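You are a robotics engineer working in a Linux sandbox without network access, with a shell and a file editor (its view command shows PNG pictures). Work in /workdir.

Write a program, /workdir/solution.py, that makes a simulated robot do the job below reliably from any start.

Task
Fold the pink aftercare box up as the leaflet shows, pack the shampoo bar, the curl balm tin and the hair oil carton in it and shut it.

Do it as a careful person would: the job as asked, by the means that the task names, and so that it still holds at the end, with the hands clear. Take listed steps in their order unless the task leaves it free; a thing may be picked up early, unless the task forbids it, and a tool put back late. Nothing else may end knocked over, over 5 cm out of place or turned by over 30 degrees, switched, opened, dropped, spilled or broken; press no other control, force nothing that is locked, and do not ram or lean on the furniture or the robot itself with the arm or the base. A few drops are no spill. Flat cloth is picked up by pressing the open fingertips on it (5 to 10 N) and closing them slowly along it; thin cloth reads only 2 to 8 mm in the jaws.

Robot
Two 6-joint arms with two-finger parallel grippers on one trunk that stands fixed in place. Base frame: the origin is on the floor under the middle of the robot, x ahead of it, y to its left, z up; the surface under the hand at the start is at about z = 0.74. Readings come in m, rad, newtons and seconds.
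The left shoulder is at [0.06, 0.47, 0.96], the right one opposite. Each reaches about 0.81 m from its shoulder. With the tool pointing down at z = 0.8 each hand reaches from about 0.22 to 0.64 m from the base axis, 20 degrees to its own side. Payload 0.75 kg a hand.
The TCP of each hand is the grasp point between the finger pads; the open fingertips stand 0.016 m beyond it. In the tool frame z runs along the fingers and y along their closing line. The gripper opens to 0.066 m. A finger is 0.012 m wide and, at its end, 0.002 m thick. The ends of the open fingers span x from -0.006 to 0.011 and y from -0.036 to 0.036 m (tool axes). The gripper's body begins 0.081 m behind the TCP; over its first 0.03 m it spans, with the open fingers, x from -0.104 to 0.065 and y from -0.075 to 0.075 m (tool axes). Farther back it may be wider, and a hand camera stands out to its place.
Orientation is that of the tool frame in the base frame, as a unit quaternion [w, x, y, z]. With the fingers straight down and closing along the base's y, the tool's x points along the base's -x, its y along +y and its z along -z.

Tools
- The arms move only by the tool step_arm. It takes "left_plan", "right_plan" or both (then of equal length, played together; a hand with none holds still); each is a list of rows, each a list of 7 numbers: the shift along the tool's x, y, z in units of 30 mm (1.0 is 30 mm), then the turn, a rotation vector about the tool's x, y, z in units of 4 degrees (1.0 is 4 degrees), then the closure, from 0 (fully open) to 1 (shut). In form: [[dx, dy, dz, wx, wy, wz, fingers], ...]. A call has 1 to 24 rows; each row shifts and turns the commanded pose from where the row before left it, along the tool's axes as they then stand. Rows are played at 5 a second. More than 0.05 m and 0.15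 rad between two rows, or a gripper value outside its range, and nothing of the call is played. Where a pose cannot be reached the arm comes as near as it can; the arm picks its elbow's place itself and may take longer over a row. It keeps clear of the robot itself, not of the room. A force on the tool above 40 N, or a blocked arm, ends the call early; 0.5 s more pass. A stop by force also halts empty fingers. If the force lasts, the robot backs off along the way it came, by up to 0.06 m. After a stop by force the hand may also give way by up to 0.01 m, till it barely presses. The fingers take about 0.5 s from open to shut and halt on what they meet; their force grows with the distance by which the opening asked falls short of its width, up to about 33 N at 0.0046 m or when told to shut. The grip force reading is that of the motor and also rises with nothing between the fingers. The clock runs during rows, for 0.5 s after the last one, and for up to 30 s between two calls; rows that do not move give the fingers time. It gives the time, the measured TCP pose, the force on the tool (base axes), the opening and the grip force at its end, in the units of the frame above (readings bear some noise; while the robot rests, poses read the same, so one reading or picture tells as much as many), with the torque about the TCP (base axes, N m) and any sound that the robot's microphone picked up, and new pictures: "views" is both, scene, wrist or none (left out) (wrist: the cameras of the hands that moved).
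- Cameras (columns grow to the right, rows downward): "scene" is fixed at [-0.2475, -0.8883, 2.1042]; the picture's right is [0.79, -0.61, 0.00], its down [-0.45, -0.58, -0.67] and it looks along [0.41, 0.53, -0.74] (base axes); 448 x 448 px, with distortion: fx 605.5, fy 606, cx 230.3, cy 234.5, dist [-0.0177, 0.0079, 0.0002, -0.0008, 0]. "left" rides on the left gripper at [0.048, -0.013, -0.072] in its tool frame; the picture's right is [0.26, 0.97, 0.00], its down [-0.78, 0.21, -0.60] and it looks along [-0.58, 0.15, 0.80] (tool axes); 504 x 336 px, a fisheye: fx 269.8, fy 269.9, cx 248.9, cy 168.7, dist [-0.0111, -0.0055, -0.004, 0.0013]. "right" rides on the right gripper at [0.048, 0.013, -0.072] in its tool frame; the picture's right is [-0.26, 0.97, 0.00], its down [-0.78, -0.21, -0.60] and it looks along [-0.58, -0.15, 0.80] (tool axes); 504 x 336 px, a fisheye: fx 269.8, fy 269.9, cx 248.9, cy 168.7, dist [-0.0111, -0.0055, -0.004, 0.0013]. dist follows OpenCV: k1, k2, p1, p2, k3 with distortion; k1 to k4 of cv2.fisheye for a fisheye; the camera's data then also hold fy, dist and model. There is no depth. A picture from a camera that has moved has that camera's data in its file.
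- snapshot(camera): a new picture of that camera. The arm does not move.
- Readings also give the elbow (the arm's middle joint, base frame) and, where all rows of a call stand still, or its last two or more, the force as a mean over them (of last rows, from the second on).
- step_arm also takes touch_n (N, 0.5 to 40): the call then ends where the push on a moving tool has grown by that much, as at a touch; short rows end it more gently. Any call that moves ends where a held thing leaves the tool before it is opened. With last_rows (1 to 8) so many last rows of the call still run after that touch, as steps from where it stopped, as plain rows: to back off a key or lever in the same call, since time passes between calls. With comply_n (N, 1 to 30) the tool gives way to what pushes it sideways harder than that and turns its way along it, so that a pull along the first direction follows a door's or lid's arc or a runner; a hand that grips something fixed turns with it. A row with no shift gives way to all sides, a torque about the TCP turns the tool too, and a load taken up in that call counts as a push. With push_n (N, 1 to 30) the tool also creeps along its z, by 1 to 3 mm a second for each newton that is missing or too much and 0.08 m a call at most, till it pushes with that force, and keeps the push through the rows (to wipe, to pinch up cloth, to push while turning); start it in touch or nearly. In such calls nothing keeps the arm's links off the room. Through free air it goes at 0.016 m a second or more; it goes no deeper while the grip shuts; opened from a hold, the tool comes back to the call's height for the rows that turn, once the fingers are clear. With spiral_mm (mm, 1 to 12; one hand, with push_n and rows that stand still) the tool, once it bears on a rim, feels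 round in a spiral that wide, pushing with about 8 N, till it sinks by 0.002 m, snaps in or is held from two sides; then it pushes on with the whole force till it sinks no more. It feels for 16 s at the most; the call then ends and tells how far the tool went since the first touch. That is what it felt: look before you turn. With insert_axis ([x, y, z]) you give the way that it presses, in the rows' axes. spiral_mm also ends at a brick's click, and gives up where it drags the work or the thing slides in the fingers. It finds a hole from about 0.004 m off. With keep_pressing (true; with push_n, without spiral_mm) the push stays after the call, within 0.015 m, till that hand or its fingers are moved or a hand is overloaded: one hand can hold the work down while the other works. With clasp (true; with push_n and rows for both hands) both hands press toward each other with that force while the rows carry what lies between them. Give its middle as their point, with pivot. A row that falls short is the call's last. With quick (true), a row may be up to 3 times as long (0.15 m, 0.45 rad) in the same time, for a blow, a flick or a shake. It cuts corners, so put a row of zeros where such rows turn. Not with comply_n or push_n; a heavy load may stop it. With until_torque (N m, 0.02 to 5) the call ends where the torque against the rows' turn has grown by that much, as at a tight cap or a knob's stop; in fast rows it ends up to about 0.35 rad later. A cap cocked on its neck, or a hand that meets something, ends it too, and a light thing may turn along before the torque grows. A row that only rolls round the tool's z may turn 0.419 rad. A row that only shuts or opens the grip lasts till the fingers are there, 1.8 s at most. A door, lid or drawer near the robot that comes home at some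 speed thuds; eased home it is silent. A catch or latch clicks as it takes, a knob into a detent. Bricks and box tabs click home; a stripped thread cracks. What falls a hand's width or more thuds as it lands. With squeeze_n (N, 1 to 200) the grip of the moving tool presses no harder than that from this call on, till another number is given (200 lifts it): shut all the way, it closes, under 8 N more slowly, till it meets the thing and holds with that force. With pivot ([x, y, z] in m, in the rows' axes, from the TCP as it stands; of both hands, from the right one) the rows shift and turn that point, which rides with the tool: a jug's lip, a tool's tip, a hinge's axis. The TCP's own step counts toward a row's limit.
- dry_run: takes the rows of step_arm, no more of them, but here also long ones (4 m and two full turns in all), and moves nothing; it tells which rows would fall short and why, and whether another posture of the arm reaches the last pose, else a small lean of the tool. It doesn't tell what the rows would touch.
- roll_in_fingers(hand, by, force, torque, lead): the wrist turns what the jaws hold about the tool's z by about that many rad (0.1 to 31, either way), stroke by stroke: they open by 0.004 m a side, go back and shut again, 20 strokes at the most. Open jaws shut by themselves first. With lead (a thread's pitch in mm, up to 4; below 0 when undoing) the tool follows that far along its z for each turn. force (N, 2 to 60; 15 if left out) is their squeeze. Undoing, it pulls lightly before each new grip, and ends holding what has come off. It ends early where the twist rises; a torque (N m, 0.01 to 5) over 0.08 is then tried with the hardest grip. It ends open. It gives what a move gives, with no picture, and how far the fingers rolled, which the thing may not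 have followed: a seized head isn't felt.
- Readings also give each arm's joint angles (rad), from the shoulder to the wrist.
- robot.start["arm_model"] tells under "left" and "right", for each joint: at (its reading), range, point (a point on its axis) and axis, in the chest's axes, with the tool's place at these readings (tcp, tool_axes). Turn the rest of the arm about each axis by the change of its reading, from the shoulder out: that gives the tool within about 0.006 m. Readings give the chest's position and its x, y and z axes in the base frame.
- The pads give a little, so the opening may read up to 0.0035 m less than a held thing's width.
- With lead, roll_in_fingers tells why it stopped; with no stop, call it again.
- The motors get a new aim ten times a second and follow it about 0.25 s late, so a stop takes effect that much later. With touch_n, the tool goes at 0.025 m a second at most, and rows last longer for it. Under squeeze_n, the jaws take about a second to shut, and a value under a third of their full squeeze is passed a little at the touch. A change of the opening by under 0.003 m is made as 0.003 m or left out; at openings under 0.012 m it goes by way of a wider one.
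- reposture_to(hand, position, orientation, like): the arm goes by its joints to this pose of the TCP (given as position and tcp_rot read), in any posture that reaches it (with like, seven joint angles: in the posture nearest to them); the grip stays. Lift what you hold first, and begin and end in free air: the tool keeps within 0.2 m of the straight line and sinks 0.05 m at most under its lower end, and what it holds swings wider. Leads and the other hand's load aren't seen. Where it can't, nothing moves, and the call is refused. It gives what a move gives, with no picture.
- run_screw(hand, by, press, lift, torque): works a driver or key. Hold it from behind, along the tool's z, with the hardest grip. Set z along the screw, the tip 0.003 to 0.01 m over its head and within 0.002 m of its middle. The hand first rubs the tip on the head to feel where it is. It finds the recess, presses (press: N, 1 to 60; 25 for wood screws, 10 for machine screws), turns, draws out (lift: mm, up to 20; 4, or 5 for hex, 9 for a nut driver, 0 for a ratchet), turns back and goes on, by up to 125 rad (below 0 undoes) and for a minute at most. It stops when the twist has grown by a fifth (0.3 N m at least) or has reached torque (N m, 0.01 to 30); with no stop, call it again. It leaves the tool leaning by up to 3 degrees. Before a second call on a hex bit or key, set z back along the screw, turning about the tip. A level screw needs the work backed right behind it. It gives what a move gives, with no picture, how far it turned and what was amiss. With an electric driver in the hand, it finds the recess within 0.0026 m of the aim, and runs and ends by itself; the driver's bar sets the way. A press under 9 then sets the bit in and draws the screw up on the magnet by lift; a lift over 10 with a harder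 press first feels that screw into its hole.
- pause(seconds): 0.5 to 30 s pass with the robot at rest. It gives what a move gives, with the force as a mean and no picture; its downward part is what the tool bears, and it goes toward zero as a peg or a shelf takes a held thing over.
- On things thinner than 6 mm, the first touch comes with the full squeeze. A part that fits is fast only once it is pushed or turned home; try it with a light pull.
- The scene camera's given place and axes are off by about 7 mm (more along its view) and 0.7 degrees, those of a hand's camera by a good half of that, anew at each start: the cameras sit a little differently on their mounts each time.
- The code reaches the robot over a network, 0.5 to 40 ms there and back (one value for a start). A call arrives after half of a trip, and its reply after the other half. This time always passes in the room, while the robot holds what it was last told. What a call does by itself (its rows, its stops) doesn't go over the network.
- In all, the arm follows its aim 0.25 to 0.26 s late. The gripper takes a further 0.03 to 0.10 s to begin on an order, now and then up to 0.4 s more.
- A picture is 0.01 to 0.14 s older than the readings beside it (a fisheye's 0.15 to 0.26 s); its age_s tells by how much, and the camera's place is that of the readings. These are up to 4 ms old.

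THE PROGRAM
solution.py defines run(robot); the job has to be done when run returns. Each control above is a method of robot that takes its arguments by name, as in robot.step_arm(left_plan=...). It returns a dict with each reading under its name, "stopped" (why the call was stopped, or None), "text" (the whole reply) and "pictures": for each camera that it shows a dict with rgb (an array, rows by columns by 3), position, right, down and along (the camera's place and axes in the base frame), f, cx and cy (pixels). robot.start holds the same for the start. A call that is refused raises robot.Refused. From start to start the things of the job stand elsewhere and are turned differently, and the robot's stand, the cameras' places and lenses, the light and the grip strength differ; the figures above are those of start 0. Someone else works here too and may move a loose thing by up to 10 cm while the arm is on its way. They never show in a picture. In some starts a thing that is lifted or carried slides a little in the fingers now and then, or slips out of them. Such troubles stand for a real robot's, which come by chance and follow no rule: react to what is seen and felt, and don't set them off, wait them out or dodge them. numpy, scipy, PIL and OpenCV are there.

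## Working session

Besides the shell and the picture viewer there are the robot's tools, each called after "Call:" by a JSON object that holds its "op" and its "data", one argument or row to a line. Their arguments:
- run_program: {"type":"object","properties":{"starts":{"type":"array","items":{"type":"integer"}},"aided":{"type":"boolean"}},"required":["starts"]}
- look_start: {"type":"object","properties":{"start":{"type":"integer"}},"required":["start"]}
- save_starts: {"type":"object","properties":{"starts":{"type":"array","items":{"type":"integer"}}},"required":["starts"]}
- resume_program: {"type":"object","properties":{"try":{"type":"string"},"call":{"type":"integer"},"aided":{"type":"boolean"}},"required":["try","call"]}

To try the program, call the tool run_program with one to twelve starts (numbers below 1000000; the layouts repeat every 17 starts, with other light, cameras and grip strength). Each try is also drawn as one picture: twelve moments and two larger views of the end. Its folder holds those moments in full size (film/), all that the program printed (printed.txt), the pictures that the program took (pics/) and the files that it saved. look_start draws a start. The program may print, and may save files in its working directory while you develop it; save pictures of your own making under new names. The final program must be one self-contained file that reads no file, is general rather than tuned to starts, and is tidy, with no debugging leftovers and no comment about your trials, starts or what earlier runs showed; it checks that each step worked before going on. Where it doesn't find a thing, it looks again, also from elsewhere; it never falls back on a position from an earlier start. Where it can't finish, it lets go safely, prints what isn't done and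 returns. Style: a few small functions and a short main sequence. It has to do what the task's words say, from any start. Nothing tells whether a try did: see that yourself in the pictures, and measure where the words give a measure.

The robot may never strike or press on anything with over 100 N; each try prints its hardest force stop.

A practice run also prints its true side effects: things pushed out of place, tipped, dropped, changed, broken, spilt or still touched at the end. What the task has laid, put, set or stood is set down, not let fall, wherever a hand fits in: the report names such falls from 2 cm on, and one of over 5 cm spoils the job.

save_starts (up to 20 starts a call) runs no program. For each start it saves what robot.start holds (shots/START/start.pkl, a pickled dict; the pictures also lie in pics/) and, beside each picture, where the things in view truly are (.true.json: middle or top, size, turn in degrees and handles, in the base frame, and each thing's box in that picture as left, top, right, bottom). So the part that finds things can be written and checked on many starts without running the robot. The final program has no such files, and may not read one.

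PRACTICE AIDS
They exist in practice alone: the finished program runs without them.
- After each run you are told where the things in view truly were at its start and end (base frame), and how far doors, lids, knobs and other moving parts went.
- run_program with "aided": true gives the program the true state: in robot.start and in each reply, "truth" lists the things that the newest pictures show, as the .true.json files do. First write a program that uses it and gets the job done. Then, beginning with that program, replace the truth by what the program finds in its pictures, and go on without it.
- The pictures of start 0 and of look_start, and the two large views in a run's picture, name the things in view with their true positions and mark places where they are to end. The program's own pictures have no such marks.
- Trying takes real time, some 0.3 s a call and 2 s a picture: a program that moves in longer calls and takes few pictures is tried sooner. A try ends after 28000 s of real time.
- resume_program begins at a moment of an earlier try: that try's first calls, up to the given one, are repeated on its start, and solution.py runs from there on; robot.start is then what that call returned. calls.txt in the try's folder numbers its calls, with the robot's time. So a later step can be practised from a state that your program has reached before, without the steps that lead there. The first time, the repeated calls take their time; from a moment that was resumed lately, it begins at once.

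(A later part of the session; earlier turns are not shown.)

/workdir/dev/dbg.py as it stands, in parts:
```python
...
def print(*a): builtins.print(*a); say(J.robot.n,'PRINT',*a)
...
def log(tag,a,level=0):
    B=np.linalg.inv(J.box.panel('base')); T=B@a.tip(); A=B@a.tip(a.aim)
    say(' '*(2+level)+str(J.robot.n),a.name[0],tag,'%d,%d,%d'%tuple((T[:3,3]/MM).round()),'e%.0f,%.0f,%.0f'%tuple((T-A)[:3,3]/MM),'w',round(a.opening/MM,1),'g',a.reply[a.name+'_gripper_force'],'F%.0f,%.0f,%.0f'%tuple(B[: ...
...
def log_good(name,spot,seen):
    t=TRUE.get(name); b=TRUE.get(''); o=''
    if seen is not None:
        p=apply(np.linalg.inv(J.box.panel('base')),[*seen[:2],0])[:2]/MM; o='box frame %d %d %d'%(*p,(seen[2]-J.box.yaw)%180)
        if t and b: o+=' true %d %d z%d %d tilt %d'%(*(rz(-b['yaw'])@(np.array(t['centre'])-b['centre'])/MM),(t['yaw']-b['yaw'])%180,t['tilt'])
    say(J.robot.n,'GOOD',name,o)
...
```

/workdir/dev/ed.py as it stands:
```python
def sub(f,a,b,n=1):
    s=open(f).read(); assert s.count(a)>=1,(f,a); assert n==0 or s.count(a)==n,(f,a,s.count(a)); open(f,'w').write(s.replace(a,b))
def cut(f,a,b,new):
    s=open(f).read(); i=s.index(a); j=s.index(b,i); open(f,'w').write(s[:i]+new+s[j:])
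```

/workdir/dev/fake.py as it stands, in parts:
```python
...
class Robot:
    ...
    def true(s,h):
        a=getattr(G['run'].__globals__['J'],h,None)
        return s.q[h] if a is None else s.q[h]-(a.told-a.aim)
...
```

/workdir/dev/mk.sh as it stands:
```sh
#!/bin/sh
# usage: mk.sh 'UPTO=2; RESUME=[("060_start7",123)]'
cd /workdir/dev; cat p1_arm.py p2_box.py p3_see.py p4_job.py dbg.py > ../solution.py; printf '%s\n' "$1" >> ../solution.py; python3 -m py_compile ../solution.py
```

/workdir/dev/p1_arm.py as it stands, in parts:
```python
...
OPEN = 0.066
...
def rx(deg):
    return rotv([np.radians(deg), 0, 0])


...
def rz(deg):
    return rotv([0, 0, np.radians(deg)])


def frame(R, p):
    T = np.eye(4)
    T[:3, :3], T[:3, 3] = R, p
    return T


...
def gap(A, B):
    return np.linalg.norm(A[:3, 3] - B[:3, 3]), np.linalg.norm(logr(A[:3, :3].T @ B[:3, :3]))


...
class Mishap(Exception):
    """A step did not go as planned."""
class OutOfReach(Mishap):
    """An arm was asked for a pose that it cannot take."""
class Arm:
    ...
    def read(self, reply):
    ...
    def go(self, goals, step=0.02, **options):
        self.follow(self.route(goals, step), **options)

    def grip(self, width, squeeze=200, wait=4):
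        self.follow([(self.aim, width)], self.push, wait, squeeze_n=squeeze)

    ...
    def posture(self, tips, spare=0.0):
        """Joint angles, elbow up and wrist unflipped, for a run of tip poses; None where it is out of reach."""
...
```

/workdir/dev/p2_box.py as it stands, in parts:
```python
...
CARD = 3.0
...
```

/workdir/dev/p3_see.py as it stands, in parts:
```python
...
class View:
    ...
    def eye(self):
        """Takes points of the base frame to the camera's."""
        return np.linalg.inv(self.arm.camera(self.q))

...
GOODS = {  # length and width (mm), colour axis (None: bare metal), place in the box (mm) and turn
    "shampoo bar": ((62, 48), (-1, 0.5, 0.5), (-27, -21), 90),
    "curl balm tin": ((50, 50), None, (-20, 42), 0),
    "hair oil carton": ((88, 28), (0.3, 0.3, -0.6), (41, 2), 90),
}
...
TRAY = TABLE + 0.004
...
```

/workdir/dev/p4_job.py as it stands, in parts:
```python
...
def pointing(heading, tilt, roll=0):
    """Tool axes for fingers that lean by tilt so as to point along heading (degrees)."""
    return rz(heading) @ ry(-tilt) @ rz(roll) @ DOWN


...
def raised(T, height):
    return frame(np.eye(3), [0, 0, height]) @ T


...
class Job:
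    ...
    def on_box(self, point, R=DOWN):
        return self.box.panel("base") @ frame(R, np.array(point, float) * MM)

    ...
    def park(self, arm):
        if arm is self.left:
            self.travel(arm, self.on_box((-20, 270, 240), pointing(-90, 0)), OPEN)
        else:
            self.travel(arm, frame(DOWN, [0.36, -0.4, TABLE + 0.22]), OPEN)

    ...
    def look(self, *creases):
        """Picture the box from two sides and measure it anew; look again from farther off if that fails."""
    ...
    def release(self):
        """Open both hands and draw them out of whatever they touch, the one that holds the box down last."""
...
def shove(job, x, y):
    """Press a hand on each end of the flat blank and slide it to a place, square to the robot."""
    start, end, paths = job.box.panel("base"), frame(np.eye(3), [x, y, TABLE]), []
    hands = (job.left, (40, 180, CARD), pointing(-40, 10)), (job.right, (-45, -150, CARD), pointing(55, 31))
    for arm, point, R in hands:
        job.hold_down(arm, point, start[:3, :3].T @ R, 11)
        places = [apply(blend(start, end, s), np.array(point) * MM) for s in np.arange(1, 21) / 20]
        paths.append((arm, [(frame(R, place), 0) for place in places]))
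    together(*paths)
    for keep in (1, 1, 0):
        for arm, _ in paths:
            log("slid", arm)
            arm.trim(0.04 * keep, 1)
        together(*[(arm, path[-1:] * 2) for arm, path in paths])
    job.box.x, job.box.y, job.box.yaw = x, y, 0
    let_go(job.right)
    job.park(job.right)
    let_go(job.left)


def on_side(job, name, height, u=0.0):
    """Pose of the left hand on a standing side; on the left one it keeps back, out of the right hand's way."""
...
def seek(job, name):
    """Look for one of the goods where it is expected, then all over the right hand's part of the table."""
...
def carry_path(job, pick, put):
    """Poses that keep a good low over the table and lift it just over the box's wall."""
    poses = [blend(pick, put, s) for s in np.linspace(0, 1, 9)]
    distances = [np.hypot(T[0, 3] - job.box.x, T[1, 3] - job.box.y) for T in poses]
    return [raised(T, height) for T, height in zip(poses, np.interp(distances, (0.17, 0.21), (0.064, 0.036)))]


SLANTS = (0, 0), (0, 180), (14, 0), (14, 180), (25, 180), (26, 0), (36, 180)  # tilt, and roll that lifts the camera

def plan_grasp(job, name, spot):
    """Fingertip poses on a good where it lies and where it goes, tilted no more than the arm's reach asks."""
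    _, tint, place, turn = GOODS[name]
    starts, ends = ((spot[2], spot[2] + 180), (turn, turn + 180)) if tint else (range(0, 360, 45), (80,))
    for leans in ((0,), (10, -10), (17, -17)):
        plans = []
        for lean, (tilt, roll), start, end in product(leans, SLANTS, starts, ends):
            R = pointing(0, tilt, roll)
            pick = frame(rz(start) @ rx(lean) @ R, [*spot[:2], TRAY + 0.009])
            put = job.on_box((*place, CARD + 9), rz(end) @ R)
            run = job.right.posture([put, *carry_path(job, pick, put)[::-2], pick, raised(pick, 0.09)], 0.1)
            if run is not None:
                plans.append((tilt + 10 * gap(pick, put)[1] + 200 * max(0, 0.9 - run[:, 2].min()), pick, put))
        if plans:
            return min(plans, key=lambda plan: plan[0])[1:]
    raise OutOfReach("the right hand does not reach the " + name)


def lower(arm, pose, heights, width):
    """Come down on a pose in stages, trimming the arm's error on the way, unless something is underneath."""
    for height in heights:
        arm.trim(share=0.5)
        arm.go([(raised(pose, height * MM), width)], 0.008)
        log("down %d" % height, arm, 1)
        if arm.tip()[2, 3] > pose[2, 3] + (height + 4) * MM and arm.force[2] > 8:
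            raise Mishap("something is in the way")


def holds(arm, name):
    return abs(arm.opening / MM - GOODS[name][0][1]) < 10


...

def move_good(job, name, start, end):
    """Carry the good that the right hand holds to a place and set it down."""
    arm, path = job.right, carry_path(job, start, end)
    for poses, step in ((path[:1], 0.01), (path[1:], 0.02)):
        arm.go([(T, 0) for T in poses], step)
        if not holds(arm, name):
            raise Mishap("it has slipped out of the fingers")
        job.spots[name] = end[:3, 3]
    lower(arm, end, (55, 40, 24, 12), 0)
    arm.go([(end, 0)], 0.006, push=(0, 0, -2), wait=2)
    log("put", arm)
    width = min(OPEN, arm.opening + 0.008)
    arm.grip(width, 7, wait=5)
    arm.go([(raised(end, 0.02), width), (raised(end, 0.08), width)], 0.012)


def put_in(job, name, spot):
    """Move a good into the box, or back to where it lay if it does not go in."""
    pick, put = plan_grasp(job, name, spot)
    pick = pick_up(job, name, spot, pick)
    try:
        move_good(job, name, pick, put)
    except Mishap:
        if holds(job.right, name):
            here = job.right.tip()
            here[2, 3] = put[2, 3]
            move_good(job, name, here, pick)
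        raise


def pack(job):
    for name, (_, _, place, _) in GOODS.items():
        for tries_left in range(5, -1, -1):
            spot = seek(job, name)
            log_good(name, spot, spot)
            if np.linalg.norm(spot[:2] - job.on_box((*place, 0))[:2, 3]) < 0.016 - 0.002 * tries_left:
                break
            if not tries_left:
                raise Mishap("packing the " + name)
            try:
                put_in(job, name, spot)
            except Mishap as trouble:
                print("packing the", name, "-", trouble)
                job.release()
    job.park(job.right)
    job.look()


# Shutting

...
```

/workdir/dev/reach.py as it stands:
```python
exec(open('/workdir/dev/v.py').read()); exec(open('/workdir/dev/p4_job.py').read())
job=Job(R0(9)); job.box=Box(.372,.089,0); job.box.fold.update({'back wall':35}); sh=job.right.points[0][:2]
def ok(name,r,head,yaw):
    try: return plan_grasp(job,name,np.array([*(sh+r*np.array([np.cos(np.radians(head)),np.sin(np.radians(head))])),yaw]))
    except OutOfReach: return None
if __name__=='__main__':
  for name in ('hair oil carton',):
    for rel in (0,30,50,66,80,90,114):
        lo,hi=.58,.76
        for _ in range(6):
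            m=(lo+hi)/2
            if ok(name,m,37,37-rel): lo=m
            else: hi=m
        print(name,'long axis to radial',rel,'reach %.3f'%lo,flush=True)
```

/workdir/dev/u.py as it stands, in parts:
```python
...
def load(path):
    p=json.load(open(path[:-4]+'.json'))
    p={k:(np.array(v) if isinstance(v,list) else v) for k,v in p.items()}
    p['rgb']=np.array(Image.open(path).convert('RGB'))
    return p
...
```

```bash
cd /workdir/dev; python3 - <<'E'
from ed import *
j='p4_job.py'
cut(j,'def plan_grasp','def lower(arm','''def on_good(spot, R):
    return frame(R, [*spot[:2], TRAY + 0.009])


def plan_grasp(job, name, spot):
    """Fingertip poses on a good where it lies and where it goes, tilted no more than the reach asks; or None."""
    _, tint, place, turn = GOODS[name]
    starts, ends = ((spot[2], spot[2] + 180), (turn, turn + 180)) if tint else (range(0, 360, 45), (80,))
    plans = []
    for (tilt, roll), start, end in product(SLANTS, starts, ends):
        pick = on_good(spot, pointing(start, tilt, roll))
        put = job.on_box((*place, CARD + 9), pointing(end, tilt, roll))
        run = job.right.posture([put, *carry_path(job, pick, put)[::-2], pick, raised(pick, 0.09)], 0.1)
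        if run is not None:
            plans.append((tilt + 10 * gap(pick, put)[1] + 200 * max(0, 0.9 - run[:, 2].min()), pick, put))
    return min(plans, key=lambda plan: plan[0])[1:] if plans else None


''')
sub(j,'GOODS[name][0][1]) < 10','GOODS[name][0][1]) < 13')
sub(j,'''    log("put", arm)
    width = min(OPEN, arm.opening + 0.008)
    arm.grip(width, 7, wait=5)
    arm.go([(raised(end, 0.02), width), (raised(end, 0.08), width)], 0.012)
''','''    log("put", arm)
    leave_good(arm, end)
''')
sub(j,'''def move_good(''','''def leave_good(arm, pose, room=0.008):
    width = min(OPEN, arm.opening + room)
    arm.grip(width, 7, wait=5)
    arm.go([(raised(pose, 0.02), width), (raised(pose, 0.08), width)], 0.012)


def draw_nearer(job, name, spot):
    """Slide a good that lies too far out for a square grip toward the arm; a skewed grip will do for that."""
    arm, sideways = job.right, rz(spot[2])[:, 1]
    shift = frame(np.eye(3), 0.045 * sideways * np.sign(sideways[:2] @ (arm.points[0][:2] - spot[:2])))
    for lean, skew, turn in product((0, 9, -9, 17, -17), (0, 12, -12, 22, -22), (0, 180)):
        pick = on_good(spot, rz(spot[2] + turn + skew) @ rx(lean) @ pointing(0, *SLANTS[-1]))
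        if arm.posture([raised(pick, 0.09), pick, shift @ pick], 0.1) is not None:
            end = shift @ pick_up(job, name, spot, pick)
            arm.go([(end, 0)], 0.006, wait=2)
            log("drawn", arm)
            job.spots[name] = end[:3, 3]
            return leave_good(arm, end, 0.016)
    raise OutOfReach("the right hand does not reach the " + name)


def move_good(''')
sub(j,'''def put_in(job, name, spot):
    """Move a good into the box, or back to where it lay if it does not go in."""
    pick, put = plan_grasp(job, name, spot)
''','''def put_in(job, name, spot, pick, put):
    """Move a good into the box, or back to where it lay if it does not go in."""
''')
cut(j,'def pack(job):','    job.park(job.right)\n    job.look()\n\n\n# Shutting','''def pack(job):
    for name, (_, _, place, _) in GOODS.items():
        for tries_left in range(7, -1, -1):
            spot, slack = seek(job, name), np.interp(tries_left, (0, 5), (0.016, 0.008))
            log_good(name, spot, spot)
            if np.linalg.norm(spot[:2] - job.on_box((*place, 0))[:2, 3]) < slack:
                break
            if not tries_left:
                raise Mishap("packing the " + name)
            plan = plan_grasp(job, name, spot)
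            try:
                if plan:
                    put_in(job, name, spot, *plan)
                else:
                    draw_nearer(job, name, spot)
            except Mishap as trouble:
                print("packing the", name, "-", trouble)
                job.release()
''')
E
cat > /tmp/s.py <<'E'
__name__='x'; exec(open('/workdir/dev/reach.py').read())
def pick_up(job,name,spot,pick): print('   lean %d jaw heading %d'%(np.degrees(np.arcsin(pick[2,1])),np.degrees(np.arctan2(pick[1,1],pick[0,1])))); raise Mishap('ok')
for r in (.62,.63,.64,.65,.669,.68,.69):
    s=np.array([*(sh+r*np.array([.8,.6])),-77]); p=plan_grasp(job,'hair oil carton',s); print(r,bool(p))
    if not p:
        try: draw_nearer(job,'hair oil carton',s)
        except Mishap as e: print('  ',e)
d=json.load(open(glob.glob('/workdir/shots/9/**/*scene*.true.json',recursive=True)[0])); print([t.get('size') for t in (d if isinstance(d,list) else d['things']) if 'tray' in t['name']])
E
python3 /tmp/s.py; ./mk.sh 'RESUME=[("072_start26",658)]'; FAST=1 timeout 500 python3 fake.py 9 2>&1 | tail -3
```

```text
0.62 True
0.63 False
   lean 0 jaw heading 0
   ok
0.64 False
   lean 0 jaw heading 0
   ok
0.65 False
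   lean 0 jaw heading 0
   ok
0.669 False
   lean 0 jaw heading -9
   ok
0.68 False
   lean 8 jaw heading -9
   ok
0.69 False
   lean 8 jaw heading -9
   ok
[[0.14, 0.235, 0.01]]
call 624 right falls short by 0.007
call 624 right falls short by 0.007
ok 664 calls 1155 s
```

```bash
cd /workdir && ls dev dev/bak && tail -30 solution.py
```

```text
dev:
bak
base0.py
bench.py
bundle.py
clear.py
curl.txt
dbg.py
ed.py
errm.py
exp_base.py
fake.py
film.py
final.sh
fing.py
fing2.py
flap.txt
flatfit.py
fric.py
fric2.py
fric3.py
fric4.py
fric5.py
fric6.py
fric7.py
gb.py
gl.py
kin.py
lg
lg.sh
ltag.txt
mk.sh
p1_arm.py
p2_box.py
p3_see.py
p4_job.py
plot.py
reach.py
rel.txt
run.txt
show.py
srch.py
top.py
top2.py
u.py
unused.py
v.py

dev/bak:
dbg.py
dbg_058.py
dbg_064.py
fake_058.py
fake_064.py
p1_058.py
p1_arm.py
p1_arm_064.py
p1_arm_072.py
p1_arm_075.py
p1_arm_076.py
p1_arm_078.py
p2_058.py
p2_box.py
p2_box_064.py
p2_box_072.py
p2_box_075.py
p2_box_076.py
p2_box_078.py
p3_066.py
p3_see_064.py
p3_see_072.py
p3_see_075.py
p3_see_076.py
p3_see_078.py
p4_058.py
p4_066.py
p4_job.py
p4_job_064.py
p4_job_072.py
p4_job_075.py
p4_job_076.py
p4_job_078.py
solution_078.py
_good=find_good
def find_good(view,name,centre,half):
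    if FAKE: return J.spots[name]*[1,1,0] if np.size(J.spots.get(name))==3 and abs(J.spots[name][2]-.75)<.05 else np.array([*TRUE[name]['centre'][:2],TRUE[name]['yaw']])
    keep('good',[view],name=name,centre=centre,half=half,after=state(J.box)); return _good(view,name,centre,half)
if FAKE:
    def refine(*a): pass
    def pair_roughly(view,box): box.x,box.y,box.yaw=*TRUE['']['centre'][:2],TRUE['']['yaw']; return True
_job=Job.__init__
def _j(s,robot):
    global J; J=s; n=0; s.robot=Count(robot,0); s.gauge=None; s.stage=0; s.doubted=np.zeros(2); TRUE.update(tr(robot.start))
    if RESUME and robot.start['time_s']>1:
        d,n=[(d,n) for d,n in RESUME if abs(float([l for l in open('/workdir/runs/%s/calls.txt'%d) if l.split()[0].rstrip('.:')==str(n)][0].split()[1].rstrip('s:'))-robot.start['time_s'])<900][0] if len(RESUME)>1 else RESUME[0]
        S=pickle.loads(pickle.load(open('/workdir/runs/%s/states.pkl'%d,'rb'))[n]); s.robot.n=n
        s.left,s.right=Arm.__new__(Arm),Arm.__new__(Arm)
        for a,D in zip((s.left,s.right),S['arms']): a.clicks=0; a.__dict__.update(D); a.robot=s.robot; a.correct(a.errors); a.read(robot.start)
        s.box=Box(*S['box'][:3]); s.box.fold=S['box'][3]; s.focus,s.first_y,s.spots,s.stage,s.gauge=S['rest']
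    else: _job(s,s.robot)
Job.__init__=_j
def staged(i,f):
    def g(job):
        if i<job.stage or i>UPTO: return
        job.stage=i; checkpoint(); say(job.robot.n,'STAGE',f.__name__,'t%d real %d'%(job.robot.t,time.time()-T0))
        try: f(job)
        except Exception as e:
            if not isinstance(e,Mishap): say(traceback.format_exc())
            raise
    return g
UPTO=9
STEPS=[staged(i,f) for i,f in enumerate(STEPS)]
RESUME=[("072_start26",658)]
```

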